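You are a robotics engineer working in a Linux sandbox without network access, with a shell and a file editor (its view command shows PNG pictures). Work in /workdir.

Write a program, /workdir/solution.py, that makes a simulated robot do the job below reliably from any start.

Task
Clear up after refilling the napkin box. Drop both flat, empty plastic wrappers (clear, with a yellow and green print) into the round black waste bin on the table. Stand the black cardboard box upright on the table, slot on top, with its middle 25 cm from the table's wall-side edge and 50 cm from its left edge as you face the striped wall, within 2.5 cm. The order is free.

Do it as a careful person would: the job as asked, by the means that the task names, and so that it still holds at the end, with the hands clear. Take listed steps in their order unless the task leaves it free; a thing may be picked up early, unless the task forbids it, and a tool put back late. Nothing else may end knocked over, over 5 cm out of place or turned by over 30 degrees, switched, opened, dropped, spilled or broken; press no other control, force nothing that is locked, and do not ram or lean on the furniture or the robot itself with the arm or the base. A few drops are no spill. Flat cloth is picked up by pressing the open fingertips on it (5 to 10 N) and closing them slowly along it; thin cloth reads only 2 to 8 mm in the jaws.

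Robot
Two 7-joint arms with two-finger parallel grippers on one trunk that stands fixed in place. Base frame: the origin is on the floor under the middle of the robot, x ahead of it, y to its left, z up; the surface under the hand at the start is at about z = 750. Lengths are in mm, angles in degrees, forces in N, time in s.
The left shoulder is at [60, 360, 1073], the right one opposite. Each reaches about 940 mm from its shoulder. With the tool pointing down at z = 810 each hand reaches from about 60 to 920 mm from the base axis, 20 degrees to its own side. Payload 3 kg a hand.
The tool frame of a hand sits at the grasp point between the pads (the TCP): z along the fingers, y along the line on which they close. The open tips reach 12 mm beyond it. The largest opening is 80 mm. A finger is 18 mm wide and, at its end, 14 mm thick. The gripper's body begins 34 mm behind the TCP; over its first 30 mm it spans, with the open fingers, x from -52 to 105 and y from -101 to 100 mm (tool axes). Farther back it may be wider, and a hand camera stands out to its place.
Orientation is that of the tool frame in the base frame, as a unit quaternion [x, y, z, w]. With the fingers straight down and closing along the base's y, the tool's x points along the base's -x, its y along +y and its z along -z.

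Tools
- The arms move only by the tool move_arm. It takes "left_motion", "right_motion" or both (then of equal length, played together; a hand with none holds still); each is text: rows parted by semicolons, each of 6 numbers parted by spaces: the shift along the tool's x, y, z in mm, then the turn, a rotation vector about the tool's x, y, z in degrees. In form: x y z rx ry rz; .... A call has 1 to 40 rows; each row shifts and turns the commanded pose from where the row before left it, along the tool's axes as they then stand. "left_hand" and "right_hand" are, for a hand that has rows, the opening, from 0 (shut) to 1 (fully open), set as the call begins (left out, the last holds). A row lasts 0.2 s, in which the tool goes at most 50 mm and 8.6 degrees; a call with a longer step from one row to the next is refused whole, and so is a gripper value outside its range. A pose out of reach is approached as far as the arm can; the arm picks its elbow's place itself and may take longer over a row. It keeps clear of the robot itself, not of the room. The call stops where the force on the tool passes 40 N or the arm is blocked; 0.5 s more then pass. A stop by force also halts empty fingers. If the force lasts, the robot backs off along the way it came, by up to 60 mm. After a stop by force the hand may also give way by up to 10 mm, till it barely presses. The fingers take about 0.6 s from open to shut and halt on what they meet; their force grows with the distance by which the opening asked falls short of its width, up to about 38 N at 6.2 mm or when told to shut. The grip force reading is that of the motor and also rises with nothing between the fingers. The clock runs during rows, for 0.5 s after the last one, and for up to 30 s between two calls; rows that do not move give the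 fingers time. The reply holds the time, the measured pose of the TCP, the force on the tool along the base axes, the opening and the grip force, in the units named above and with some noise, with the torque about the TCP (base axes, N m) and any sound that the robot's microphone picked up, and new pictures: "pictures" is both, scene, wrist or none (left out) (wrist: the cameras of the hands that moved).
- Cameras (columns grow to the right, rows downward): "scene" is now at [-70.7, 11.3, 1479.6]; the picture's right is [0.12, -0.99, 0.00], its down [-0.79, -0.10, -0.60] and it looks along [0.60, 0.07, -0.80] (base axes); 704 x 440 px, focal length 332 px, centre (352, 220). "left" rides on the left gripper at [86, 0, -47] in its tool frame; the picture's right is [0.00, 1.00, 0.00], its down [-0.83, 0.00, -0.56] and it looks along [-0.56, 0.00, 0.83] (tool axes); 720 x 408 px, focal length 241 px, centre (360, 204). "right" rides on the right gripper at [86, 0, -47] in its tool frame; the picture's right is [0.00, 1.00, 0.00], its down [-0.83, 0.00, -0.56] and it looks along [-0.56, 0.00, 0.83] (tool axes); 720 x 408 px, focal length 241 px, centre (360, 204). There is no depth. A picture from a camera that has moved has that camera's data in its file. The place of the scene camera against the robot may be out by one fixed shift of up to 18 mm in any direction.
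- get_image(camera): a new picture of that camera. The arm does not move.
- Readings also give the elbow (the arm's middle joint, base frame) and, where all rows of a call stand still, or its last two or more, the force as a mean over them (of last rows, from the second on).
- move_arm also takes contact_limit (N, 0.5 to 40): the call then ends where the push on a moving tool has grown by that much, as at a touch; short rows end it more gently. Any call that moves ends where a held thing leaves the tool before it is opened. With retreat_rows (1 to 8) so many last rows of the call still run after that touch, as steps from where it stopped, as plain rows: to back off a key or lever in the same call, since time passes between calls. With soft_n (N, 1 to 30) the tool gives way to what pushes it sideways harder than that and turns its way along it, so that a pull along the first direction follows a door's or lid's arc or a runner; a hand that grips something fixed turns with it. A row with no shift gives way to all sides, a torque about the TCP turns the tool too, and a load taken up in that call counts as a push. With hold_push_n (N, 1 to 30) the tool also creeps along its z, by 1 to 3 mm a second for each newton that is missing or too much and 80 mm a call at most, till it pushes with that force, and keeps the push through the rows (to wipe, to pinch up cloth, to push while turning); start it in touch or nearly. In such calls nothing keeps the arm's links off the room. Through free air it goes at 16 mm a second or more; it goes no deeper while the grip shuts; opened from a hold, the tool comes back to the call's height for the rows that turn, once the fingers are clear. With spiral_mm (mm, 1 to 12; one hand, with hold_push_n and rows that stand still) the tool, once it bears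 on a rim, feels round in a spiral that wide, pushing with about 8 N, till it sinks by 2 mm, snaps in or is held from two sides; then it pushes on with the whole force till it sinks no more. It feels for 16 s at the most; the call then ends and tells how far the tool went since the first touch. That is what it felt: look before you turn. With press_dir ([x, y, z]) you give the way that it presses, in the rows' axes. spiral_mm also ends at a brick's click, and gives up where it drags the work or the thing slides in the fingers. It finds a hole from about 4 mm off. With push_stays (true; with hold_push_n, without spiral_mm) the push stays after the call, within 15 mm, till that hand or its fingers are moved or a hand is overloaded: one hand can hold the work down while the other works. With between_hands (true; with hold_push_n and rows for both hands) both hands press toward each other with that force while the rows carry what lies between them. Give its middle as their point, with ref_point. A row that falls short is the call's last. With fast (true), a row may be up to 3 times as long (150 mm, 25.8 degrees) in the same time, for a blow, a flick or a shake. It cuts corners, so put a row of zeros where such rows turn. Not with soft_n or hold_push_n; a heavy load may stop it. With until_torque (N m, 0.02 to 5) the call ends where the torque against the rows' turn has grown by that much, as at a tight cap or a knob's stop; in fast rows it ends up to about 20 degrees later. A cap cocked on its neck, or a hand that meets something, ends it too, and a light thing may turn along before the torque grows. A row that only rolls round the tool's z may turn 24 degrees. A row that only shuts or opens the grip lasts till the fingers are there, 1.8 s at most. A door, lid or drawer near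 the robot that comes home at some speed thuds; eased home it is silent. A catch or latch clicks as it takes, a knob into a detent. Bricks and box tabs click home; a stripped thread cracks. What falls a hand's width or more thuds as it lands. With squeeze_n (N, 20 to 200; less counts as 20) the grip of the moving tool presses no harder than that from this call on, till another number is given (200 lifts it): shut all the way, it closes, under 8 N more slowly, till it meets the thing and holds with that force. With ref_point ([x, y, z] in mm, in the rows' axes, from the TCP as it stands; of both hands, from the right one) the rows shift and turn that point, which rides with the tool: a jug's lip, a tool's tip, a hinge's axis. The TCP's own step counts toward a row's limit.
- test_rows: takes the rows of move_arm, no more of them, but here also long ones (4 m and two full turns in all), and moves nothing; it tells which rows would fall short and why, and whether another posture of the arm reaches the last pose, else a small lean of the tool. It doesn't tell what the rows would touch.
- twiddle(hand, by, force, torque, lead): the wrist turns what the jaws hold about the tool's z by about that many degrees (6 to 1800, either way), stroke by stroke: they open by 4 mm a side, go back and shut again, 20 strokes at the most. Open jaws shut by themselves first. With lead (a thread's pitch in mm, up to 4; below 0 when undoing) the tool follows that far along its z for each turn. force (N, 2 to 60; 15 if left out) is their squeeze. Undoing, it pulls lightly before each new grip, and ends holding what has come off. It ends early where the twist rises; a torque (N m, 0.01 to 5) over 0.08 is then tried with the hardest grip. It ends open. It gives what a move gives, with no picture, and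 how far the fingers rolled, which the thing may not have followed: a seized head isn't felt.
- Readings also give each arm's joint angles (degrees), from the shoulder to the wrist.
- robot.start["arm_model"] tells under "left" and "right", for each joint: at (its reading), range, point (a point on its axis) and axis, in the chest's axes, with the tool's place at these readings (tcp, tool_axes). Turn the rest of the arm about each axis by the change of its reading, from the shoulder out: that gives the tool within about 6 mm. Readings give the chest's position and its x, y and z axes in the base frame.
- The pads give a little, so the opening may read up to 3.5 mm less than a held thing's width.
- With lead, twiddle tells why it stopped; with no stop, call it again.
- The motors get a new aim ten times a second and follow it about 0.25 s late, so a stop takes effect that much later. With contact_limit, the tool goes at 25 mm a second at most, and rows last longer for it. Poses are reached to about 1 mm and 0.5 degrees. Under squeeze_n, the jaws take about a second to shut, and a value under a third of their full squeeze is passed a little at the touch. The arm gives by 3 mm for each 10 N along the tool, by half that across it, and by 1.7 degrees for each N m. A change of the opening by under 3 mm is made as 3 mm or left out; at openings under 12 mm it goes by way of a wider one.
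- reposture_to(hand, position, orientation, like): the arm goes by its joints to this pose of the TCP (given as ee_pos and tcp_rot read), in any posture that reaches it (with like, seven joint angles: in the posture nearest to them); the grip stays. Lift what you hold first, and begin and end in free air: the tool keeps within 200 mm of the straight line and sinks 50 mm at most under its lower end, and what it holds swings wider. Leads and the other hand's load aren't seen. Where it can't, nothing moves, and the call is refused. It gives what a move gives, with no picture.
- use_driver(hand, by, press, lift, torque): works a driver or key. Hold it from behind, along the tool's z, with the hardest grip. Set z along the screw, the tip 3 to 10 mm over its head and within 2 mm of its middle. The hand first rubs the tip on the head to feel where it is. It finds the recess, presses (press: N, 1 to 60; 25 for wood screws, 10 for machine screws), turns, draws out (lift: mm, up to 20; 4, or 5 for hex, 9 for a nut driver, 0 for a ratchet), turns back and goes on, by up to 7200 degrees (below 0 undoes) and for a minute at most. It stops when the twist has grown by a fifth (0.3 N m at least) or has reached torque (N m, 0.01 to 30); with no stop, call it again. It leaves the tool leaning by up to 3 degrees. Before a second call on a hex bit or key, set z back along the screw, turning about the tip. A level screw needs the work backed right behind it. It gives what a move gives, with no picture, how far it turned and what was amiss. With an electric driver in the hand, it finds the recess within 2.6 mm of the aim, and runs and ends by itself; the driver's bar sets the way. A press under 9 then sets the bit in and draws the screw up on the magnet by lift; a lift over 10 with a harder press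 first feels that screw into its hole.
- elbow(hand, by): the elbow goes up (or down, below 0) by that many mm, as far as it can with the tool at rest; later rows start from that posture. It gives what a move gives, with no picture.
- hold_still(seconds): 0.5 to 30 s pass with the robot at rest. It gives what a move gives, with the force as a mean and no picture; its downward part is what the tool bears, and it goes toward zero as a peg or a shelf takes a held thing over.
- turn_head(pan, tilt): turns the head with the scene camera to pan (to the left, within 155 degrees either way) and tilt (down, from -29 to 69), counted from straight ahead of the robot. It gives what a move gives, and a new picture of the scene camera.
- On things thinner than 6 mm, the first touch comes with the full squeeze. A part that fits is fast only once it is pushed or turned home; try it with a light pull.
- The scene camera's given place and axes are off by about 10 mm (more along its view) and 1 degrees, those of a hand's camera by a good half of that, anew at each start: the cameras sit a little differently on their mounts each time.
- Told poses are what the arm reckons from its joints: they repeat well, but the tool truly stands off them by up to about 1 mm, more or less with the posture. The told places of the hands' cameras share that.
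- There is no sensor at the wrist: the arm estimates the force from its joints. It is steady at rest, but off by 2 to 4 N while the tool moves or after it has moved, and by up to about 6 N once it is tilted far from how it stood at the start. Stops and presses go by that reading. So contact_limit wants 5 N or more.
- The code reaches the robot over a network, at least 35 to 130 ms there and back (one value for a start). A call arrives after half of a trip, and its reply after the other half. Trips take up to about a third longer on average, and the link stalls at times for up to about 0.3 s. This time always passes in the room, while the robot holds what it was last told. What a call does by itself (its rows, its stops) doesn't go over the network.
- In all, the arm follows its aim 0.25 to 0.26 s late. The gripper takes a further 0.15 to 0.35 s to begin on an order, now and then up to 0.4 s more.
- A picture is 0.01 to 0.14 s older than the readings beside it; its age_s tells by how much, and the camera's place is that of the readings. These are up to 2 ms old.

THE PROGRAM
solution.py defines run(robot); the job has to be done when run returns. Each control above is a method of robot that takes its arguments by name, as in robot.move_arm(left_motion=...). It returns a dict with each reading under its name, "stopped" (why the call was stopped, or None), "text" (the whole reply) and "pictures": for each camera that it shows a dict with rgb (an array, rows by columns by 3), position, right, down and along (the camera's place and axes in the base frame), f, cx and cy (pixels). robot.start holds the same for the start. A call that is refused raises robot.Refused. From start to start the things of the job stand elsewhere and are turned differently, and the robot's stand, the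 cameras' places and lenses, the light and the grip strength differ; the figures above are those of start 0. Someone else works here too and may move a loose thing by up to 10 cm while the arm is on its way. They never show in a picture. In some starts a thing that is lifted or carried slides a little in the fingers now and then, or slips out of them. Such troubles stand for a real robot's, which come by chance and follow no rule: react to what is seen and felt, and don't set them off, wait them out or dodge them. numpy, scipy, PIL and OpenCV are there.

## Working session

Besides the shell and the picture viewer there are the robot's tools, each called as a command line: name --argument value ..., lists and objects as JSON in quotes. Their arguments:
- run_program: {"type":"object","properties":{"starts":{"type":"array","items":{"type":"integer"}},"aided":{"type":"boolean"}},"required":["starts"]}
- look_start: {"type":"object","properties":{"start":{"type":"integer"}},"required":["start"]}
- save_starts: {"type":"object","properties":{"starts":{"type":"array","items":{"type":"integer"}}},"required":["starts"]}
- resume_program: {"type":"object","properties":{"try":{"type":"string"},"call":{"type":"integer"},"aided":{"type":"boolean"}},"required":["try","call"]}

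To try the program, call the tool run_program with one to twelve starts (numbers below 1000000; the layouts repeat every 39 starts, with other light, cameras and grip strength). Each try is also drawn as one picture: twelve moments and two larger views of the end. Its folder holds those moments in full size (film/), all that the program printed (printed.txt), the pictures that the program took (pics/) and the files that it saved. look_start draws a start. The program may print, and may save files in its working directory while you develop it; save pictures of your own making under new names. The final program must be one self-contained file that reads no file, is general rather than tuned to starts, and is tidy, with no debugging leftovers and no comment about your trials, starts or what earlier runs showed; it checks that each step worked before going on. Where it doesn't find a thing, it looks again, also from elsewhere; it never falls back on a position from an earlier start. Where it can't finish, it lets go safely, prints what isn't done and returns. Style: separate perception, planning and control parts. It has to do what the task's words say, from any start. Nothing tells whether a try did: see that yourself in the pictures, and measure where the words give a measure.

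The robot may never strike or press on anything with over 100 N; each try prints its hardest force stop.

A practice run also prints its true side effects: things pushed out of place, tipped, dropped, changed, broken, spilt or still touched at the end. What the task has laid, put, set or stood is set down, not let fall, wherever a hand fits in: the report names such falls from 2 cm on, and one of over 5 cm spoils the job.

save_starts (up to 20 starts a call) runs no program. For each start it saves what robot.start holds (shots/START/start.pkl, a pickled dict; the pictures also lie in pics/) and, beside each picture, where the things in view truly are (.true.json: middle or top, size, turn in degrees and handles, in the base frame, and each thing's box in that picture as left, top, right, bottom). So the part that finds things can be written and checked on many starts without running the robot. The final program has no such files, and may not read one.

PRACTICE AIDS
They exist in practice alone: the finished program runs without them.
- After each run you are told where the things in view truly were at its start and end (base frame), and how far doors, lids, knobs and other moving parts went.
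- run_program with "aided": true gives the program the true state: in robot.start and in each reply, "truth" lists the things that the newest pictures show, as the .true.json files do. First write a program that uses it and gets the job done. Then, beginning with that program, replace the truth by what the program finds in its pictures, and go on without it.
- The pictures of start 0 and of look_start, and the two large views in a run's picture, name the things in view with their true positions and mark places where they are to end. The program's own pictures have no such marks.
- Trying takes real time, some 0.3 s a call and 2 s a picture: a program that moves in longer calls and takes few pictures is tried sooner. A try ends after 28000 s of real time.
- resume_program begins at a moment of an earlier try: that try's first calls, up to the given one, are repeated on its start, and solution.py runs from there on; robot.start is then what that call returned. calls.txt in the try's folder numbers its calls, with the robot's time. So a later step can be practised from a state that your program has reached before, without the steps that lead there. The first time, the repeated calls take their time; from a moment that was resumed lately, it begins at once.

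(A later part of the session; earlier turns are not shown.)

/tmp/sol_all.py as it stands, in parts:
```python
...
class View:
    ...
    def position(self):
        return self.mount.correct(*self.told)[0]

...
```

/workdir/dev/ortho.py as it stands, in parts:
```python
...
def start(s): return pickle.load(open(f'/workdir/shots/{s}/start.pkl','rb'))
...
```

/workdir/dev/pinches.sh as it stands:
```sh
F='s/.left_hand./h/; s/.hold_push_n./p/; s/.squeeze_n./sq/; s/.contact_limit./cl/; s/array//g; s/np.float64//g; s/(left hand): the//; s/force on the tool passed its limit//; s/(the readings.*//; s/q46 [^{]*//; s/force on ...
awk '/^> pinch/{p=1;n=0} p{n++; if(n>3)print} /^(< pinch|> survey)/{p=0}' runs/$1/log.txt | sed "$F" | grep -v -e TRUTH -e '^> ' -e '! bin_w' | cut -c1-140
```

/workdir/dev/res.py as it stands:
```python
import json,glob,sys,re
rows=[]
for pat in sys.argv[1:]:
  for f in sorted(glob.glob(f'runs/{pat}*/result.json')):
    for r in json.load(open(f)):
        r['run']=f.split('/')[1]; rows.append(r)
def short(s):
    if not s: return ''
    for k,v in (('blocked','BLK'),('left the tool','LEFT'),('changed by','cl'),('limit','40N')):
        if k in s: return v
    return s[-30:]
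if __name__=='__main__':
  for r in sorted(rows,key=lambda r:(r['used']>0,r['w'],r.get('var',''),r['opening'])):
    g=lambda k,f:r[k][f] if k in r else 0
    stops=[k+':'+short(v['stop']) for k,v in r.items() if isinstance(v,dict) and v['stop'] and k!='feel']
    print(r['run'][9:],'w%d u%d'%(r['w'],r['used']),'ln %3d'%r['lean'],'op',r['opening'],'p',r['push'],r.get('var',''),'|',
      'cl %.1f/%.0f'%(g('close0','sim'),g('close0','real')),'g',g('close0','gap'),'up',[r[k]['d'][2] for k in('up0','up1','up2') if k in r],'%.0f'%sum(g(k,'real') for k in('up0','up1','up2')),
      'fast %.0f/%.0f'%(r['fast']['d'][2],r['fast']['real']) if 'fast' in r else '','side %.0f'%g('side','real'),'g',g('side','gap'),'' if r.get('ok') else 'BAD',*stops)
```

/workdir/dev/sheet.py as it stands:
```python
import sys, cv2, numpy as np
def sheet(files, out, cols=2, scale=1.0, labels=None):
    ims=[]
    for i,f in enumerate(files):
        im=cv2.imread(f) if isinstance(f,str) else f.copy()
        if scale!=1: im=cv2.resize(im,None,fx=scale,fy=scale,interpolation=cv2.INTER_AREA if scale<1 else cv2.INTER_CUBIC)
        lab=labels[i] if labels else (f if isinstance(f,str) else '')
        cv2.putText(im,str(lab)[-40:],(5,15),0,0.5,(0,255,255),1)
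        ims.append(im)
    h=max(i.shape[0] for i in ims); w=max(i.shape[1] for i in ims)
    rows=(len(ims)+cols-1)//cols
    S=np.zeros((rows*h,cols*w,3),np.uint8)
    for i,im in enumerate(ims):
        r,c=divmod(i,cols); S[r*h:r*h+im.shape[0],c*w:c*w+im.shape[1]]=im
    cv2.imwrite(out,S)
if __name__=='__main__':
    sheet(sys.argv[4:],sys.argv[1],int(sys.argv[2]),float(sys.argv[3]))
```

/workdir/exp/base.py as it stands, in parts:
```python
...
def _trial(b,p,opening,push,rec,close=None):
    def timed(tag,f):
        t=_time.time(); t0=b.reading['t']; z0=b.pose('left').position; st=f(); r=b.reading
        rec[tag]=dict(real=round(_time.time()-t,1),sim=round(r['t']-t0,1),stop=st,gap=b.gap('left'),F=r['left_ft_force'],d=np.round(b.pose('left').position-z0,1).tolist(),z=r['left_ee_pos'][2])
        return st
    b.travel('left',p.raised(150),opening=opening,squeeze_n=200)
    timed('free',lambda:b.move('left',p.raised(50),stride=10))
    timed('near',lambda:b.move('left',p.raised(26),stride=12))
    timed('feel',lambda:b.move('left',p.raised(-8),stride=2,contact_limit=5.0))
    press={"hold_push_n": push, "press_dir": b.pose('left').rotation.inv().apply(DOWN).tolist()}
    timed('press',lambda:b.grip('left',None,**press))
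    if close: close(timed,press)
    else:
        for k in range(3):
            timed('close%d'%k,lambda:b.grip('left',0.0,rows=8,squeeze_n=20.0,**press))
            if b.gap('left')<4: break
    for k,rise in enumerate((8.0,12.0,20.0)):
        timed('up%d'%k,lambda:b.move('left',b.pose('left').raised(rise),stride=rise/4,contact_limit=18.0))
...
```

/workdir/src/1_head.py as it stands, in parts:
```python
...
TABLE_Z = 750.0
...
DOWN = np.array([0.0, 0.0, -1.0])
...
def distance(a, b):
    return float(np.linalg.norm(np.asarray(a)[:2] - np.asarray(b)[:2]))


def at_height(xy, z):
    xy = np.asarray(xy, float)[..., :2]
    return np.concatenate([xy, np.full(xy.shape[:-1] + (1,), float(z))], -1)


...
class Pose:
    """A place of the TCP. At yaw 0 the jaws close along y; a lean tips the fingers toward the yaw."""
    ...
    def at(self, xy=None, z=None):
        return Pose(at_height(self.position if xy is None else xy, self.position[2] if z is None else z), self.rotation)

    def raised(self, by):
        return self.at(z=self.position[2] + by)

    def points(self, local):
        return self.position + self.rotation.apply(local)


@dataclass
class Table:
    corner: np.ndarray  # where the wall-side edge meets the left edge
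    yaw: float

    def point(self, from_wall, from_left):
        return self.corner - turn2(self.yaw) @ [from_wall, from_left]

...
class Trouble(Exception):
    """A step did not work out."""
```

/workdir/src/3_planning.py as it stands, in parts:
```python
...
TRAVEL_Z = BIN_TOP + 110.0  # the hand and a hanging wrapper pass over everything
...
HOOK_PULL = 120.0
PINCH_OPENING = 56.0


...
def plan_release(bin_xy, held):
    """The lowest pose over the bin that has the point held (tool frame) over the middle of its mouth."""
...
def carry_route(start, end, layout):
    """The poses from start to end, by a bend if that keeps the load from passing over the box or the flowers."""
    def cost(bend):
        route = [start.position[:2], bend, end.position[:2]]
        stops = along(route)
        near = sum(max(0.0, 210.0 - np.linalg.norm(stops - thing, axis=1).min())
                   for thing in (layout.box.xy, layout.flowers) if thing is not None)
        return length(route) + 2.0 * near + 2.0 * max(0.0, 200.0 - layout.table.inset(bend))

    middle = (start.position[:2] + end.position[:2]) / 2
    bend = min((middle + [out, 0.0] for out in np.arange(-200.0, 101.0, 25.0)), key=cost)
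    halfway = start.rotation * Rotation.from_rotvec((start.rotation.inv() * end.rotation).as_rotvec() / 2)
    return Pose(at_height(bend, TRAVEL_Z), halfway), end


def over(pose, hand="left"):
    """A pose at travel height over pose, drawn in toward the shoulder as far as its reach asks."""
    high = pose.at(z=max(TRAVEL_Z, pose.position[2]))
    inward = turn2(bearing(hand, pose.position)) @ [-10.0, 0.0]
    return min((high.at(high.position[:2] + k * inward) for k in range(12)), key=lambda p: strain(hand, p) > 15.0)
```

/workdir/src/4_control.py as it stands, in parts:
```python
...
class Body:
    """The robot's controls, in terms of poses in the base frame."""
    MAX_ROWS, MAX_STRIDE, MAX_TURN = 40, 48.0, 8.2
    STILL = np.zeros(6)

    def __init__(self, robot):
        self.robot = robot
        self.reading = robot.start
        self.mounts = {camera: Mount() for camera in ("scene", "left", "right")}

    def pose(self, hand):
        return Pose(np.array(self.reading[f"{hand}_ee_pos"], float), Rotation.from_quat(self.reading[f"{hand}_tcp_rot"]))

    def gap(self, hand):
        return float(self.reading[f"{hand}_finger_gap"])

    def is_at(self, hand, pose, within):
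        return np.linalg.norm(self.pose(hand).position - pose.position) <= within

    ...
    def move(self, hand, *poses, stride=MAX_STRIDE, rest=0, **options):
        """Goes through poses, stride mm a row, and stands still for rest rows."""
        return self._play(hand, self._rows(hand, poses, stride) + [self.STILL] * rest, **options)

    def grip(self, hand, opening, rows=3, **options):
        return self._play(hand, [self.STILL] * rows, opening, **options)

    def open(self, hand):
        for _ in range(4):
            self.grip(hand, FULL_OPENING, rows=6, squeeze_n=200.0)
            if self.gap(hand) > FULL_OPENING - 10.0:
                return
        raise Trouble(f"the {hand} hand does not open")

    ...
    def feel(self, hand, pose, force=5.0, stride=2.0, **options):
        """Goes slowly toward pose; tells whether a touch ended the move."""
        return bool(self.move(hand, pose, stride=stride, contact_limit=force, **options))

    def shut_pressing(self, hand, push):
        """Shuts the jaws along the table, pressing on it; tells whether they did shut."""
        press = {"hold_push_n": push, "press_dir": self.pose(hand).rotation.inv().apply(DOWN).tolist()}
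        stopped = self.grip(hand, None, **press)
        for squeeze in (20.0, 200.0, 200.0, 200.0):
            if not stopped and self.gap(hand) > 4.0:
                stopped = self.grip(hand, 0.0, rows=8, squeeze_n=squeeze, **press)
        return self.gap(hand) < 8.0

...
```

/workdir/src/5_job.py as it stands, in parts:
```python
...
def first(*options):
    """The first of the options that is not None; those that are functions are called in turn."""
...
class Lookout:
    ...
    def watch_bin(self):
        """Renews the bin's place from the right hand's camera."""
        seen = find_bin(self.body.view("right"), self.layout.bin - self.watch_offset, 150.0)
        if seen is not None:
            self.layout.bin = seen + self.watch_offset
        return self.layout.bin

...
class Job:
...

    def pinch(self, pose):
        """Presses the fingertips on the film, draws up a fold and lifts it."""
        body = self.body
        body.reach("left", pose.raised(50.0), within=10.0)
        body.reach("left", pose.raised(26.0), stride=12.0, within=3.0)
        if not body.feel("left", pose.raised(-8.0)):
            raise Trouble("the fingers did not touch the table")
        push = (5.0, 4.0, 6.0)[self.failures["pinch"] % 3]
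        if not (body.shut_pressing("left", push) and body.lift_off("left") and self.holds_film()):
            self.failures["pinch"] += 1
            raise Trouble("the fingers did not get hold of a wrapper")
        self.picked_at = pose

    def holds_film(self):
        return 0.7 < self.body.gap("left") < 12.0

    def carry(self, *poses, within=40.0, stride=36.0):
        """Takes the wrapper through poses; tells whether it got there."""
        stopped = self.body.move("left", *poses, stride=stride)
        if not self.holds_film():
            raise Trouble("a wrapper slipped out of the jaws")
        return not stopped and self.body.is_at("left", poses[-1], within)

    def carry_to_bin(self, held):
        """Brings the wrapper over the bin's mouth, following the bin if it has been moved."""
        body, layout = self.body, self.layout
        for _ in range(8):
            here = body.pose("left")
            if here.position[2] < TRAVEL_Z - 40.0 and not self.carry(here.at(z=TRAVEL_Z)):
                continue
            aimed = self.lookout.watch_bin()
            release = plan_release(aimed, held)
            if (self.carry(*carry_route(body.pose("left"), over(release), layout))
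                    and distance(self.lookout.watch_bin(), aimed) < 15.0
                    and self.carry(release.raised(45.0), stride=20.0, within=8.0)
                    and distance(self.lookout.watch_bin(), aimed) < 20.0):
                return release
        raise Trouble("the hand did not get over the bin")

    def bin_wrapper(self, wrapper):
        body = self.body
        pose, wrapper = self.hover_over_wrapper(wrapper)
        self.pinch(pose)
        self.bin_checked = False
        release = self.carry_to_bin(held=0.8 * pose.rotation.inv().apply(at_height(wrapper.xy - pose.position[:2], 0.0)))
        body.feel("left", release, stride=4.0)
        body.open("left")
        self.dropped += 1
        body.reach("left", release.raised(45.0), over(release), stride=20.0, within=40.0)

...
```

```bash
cd /workdir && grep -B11 -A8 -m1 -E "blocked" runs/036_start1028/log.txt | sed 's/q46 [^{]*//; s/left_hand/h/; s/hold_push_n/p/; s/contact_limit/cl/; s/squeeze_n/sq/' | cut -c1-150; python3 - <<'EOF'
import sys; sys.path.insert(0,'dev'); sys.argv=['','036']
import res, numpy as np
for r in res.rows[:10]:
    t=r['true'][0]; print(r['w'],r['var'],np.round(np.array(t['corners'])-r['tcp']).astype(int).tolist())
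EOF
python3 dev/sheet.py view/a.png 3 0.66 $(for s in 1028 1024 1022 1029 1021 1026 1030 1027 1020; do ls runs/036_start$s/pics/*left.png | tail -1; done)
```

```text
  22 t38.2 left [422.1, 485.5, 788.1] F [-0.9, 1.4, 0.9] gap 80.1 {}  
  23 t41.8 left [422.6, 485.2, 764.8] F [0.7, 1.8, 0.6] gap 80.1 {'cl': 5.0} stopped in row 15 (left hand): the force on the tool changed by as much a
  24 t42.9 left [423.1, 485.2, 764.7] F [0.1, 1.7, 5.1] gap 80.1 {'p': 4.5}  
  25 t46.7 left [423.3, 486.0, 764.5] F [-0.4, 1.5, 4.0] gap 22.4 {'sq': 20.0, 'p': 4.5, 'h': 0.3}  
      TRUTH spare 12-napkin pack wrapper [369.0, 474.0, 760.0]   780.0
  26 get_image {'camera': 'left'}
  27 t48.6 left [421.5, 485.4, 765.0] F [1.3, 1.8, -1.8] gap 22.3 {}  
  28 t49.9 left [420.7, 485.2, 765.5] F [2.9, 5.8, -1.1] gap 19.6 {'sq': 20.0, 'h': 0.0}  
  29 t51.4 left [420.8, 485.1, 765.7] F [1.5, 3.6, -0.8] gap 16.3 {'sq': 20.0, 'h': 0.0}  
  30 t52.8 left [419.6, 484.7, 765.9] F [3.2, 2.0, -0.6] gap 13.8 {'cl': 18.0}  
  31 t54.9 left [417.6, 485.1, 766.3] F [3.3, 2.0, -0.5] gap 10.5 {'cl': 18.0}  
  32 t56.6 left [416.7, 485.1, 766.7] F [6.5, 1.6, -0.1] gap 8.3 {'cl': 18.0} stopped in row 4 (left hand): the arm was blocked; the commanded pose is
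  33 t62.4 left [415.7, 484.7, 766.8] F [0.9, 2.1, -1.4] gap 69.5 {'sq': 200, 'h': 0.875}  
  34 t63.8 left [411.1, 484.0, 768.4] F [0.8, 2.7, -1.3] gap 69.5 {}  
  35 t65.7 left [395.6, 480.9, 778.9] F [2.3, 2.3, -1.2] gap 69.5 {} stopped in row 4 (left hand): the arm was blocked; the commanded pose is now the 
  36 t67.0 left [392.9, 481.0, 779.8] F [2.7, 1.6, -1.2] gap 69.5 {}  
  37 t68.2 left [390.2, 481.1, 780.7] F [2.6, 1.3, -0.9] gap 69.5 {} stopped in row 3 (left hand): the arm was blocked; the commanded pose is now the 
  38 t69.5 left [362.4, 479.9, 795.7] F [-1.0, 1.8, -1.8] gap 69.5 {} stopped in row 4 (left hand): the arm was blocked; the commanded pose is now the
  39 t71.8 left [362.6, 478.9, 921.8] F [-0.9, 0.8, -2.2] gap 69.5 {}  
  40 t73.5 left [362.2, 478.6, 1149.3] F [0.3, 0.4, -0.7] gap 69.5 {}  
0 edge73 [[49, -41, -23], [19, 41, -16], [-157, 36, 0], [-111, -110, -59]]
1 edge69 [[13, -32, -51], [12, 43, -53], [-145, 55, -52], [-138, -75, -54]]
0 edge62 [[36, -38, -10], [23, 55, -25], [-143, 71, -41], [-118, -88, -26]]
1 edge66 [[14, 53, -36], [-131, 80, -51], [-145, -54, -51], [10, -31, -55]]
0 edge73 [[39, -27, -40], [12, 53, 0], [-164, 46, -13], [-115, -93, -80]]
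1 edge64 [[21, 37, -56], [-140, 49, -60], [-124, -80, -62], [19, -39, -52]]
0 edge-66 [[146, -69, -10], [119, 90, -41], [-40, 18, -29], [-29, -48, -19]]
1 edge72 [[18, 46, -10], [-123, 105, -20], [-148, -55, -60], [10, -32, -58]]
0 edge73 [[34, -38, -39], [21, 52, -23], [-148, 68, -15], [-130, -87, -47]]
1 edge61 [[39, 63, -18], [-116, 96, -54], [-126, -82, -67], [36, -57, -51]]
```

View /workdir/view/a.png

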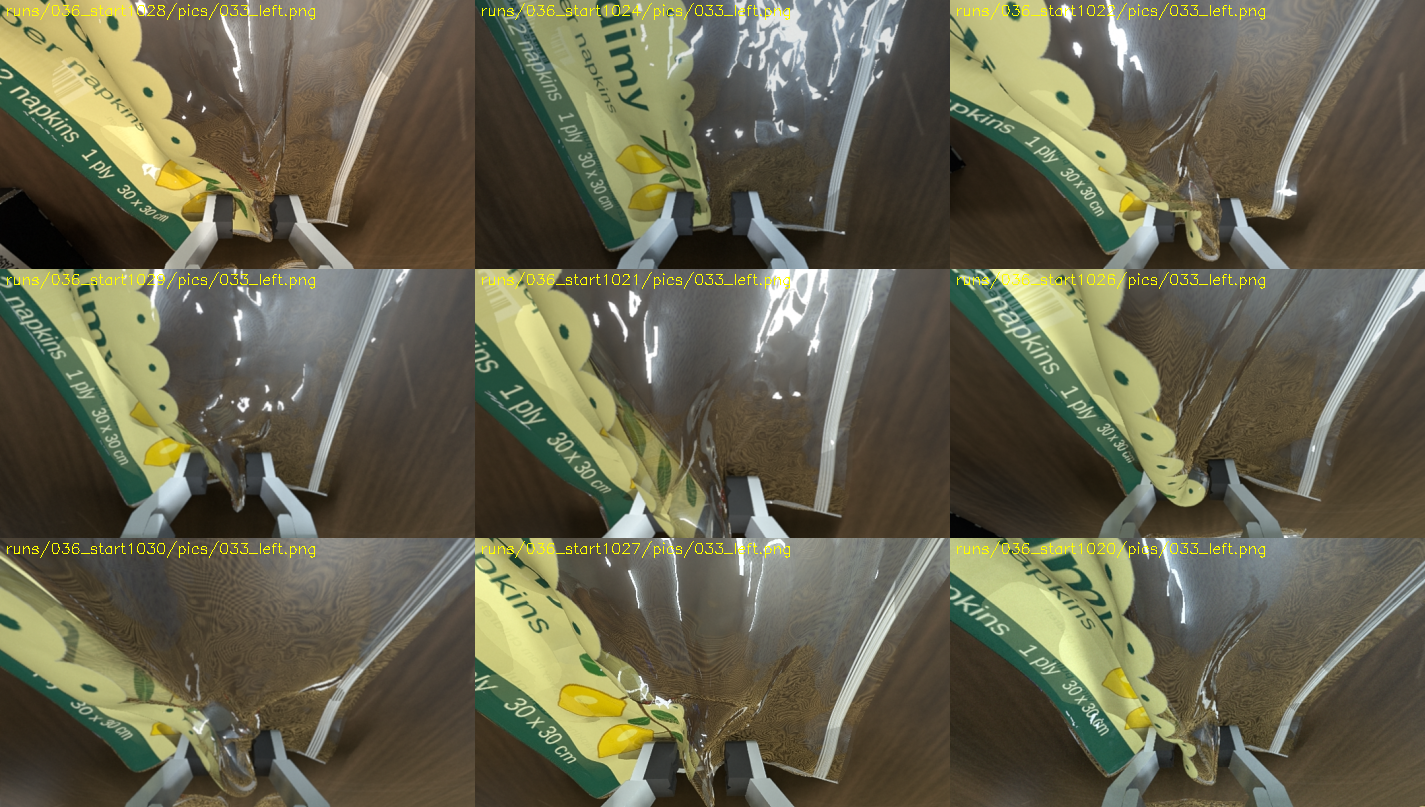

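```bash
cd /workdir && cp -r src /tmp/src_v1 && python3 - <<'EOF'
import re
p='src/1_head.py'; s=open(p).read()
s=s.replace('''    def points(self, local):
        return self.position + self.rotation.apply(local)
''','''    def points(self, local):
        return self.position + self.rotation.apply(local)

    def toward(self, other, share):
        turn = (self.rotation.inv() * other.rotation).as_rotvec()
        return Pose(self.position + share * (other.position - self.position), self.rotation * Rotation.from_rotvec(share * turn))

    def way_to(self, other):
        """How far it is to other, a degree of turn counting as 3 mm."""
        return max(np.linalg.norm(other.position - self.position), 3.0 * np.degrees((self.rotation.inv() * other.rotation).magnitude()))
''')
open(p,'w').write(s)

p='src/3_planning.py'; s=open(p).read()
s=s.replace('''    halfway = start.rotation * Rotation.from_rotvec((start.rotation.inv() * end.rotation).as_rotvec() / 2)
    return Pose(at_height(bend, TRAVEL_Z), halfway), end
''','''    return start.toward(end, 0.5).at(bend, TRAVEL_Z), end
''')
s=s.replace("PINCH_OPENING = 56.0\n","PINCH_OPENING, FOLD_OPENING = 64.0, 26.0\n")
open(p,'w').write(s)

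p='src/4_control.py'; s=open(p).read()
a=s.index('    def shut_pressing'); 
s=s[:a]+'''    def creep(self, hand, pose, patience, within=5.0, while_=lambda: True):
        """Goes to pose no faster than the hand follows, for film can drag on it; tells whether it got there.

        It gives up after so many calls in a row (patience) that have not gained 5 mm."""
        best, idle = np.inf, 0
        while while_() and idle <= patience:
            here = self.pose(hand)
            way = here.way_to(pose)
            if way <= within:
                return True
            best, idle = (way, 0) if way < best - 5.0 else (best, idle + 1)
            reach = min(way, self.pace * (6 if self.pace < self.MAX_PACE else 20))
            step = here.toward(pose, reach / way)
            guard = {"contact_limit": 15.0} if self.pace <= 5.0 else {}
            stopped = self.move(hand, step, stride=self.pace, **guard)
            lags = stopped or not self.is_at(hand, step, 3.0 + 0.05 * reach)
            self.pace = self.MIN_PACE if lags else min(2.0 * self.pace, self.MAX_PACE)
        return False

    def touch_down(self, hand, pose, patience):
        """Lowers the fingertips onto the table at pose; tells whether they got there."""
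        self.move(hand, pose.raised(24.0), stride=8.0)
        for _ in range(patience):
            if self.feel(hand, pose.raised(-8.0)) and self.is_at(hand, pose, 9.0):
                return True
        return False

    def close_to(self, hand, opening, patience, push=None):
        """Closes the jaws gently, pressing them on the table if a push is given; tells whether they got there."""
        press = {"hold_push_n": push, "press_dir": self.pose(hand).rotation.inv().apply(DOWN).tolist()} if push else {}
        if push:
            self.grip(hand, None, **press)
        best, idle = self.gap(hand), 0
        while self.gap(hand) > opening + 4.0 and idle <= patience:
            self.grip(hand, opening, rows=3 if idle == 0 else 10, squeeze_n=20.0, **press)
            best, idle = (self.gap(hand), 0) if self.gap(hand) < best - 1.0 else (best, idle + 1)
        self.pace = self.MIN_PACE
        return self.gap(hand) <= opening + 4.0

    def work_free(self, hand, pulls=300):
        """Gets a hand that sticks to the film off it: lets go, then draws it straight up, gently at first."""
        above = self.pose(hand).at(z=TABLE_Z + 110.0)
        if self.pose(hand).position[2] >= above.position[2]:
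            return
        for _ in range(8):
            if self.gap(hand) < PINCH_OPENING - 4.0:
                self.grip(hand, PINCH_OPENING, rows=8, squeeze_n=200.0)
        for pull in range(pulls):
            if self.creep(hand, above, patience=6 if pull == 0 else 0):
                return
            self.move(hand, self.pose(hand).raised(40.0), stride=8.0 if pull < 20 else 40.0, rest=10)
        raise Trouble(f"the {hand} hand is stuck")
'''
s=s.replace('''    STILL = np.zeros(6)
''','''    MIN_PACE, MAX_PACE = 1.5, 30.0
    STILL = np.zeros(6)
''').replace('''        self.mounts = {camera''','''        self.pace = self.MIN_PACE  # of creep, in mm a row
        self.mounts = {camera''')
open(p,'w').write(s)

p='src/5_job.py'; s=open(p).read()
a=s.index('    def pinch(self'); b=s.index('    def bin_wrapper')
s=s[:a]+'''    def pinch(self, pose):
        """Presses the fingertips on the film, draws up a fold, shuts on it clear of the table and lifts it."""
        body, attempt = self.body, self.failures["pinch"]
        patience = 4 + 4 * attempt
        self.failures["pinch"] += 1
        body.reach("left", pose.raised(70.0), within=10.0)
        if body.touch_down("left", pose, patience):
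            body.close_to("left", FOLD_OPENING, patience, push=(4.5, 6.0, 5.0)[attempt % 3])
            body.feel("left", body.pose("left").raised(6.0), force=15.0)
        if not (body.close_to("left", 0.0, patience)
                and body.creep("left", pose.at(z=TRAVEL_Z), patience, within=30.0, while_=self.holds_film)):
            raise Trouble("the fingers did not get hold of a wrapper")
        self.failures["pinch"] = 0
        self.picked_at = pose

    def holds_film(self):
        return 0.7 < self.body.gap("left") < 12.0

    def carry(self, *poses, within=30.0):
        for pose in poses:
            if not self.body.creep("left", pose, patience=20, within=within, while_=self.holds_film):
                raise Trouble("the hand did not get over the bin" if self.holds_film() else "a wrapper slipped out of the jaws")

    def carry_to_bin(self, held):
        """Brings the wrapper over the bin's mouth, following the bin if it has been moved."""
        body = self.body
        for _ in range(6):
            aimed = self.lookout.watch_bin()
            release = plan_release(aimed, held)
            self.carry(body.pose("left").at(z=TRAVEL_Z), *carry_route(body.pose("left"), over(release), self.layout))
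            if distance(self.lookout.watch_bin(), aimed) < 15.0:
                self.carry(release.raised(45.0), within=8.0)
                if distance(self.lookout.watch_bin(), aimed) < 20.0:
                    return release
        raise Trouble("the bin does not stay in its place")

'''+s[b:]
open(p,'w').write(s)
EOF
cat exp/e8.py
```

```text
def run(robot):
    robot=_Spy(robot); b=Body(robot); t=_time.time()
    b.work_free('left'); print('free after',robot.n,'calls',round(_time.time()-t),'s real',b.pose('left').position,b.gap('left'))
    j=Job(robot); j.body=b; j.lookout.body=b
    j.let_go(); j.do()
```

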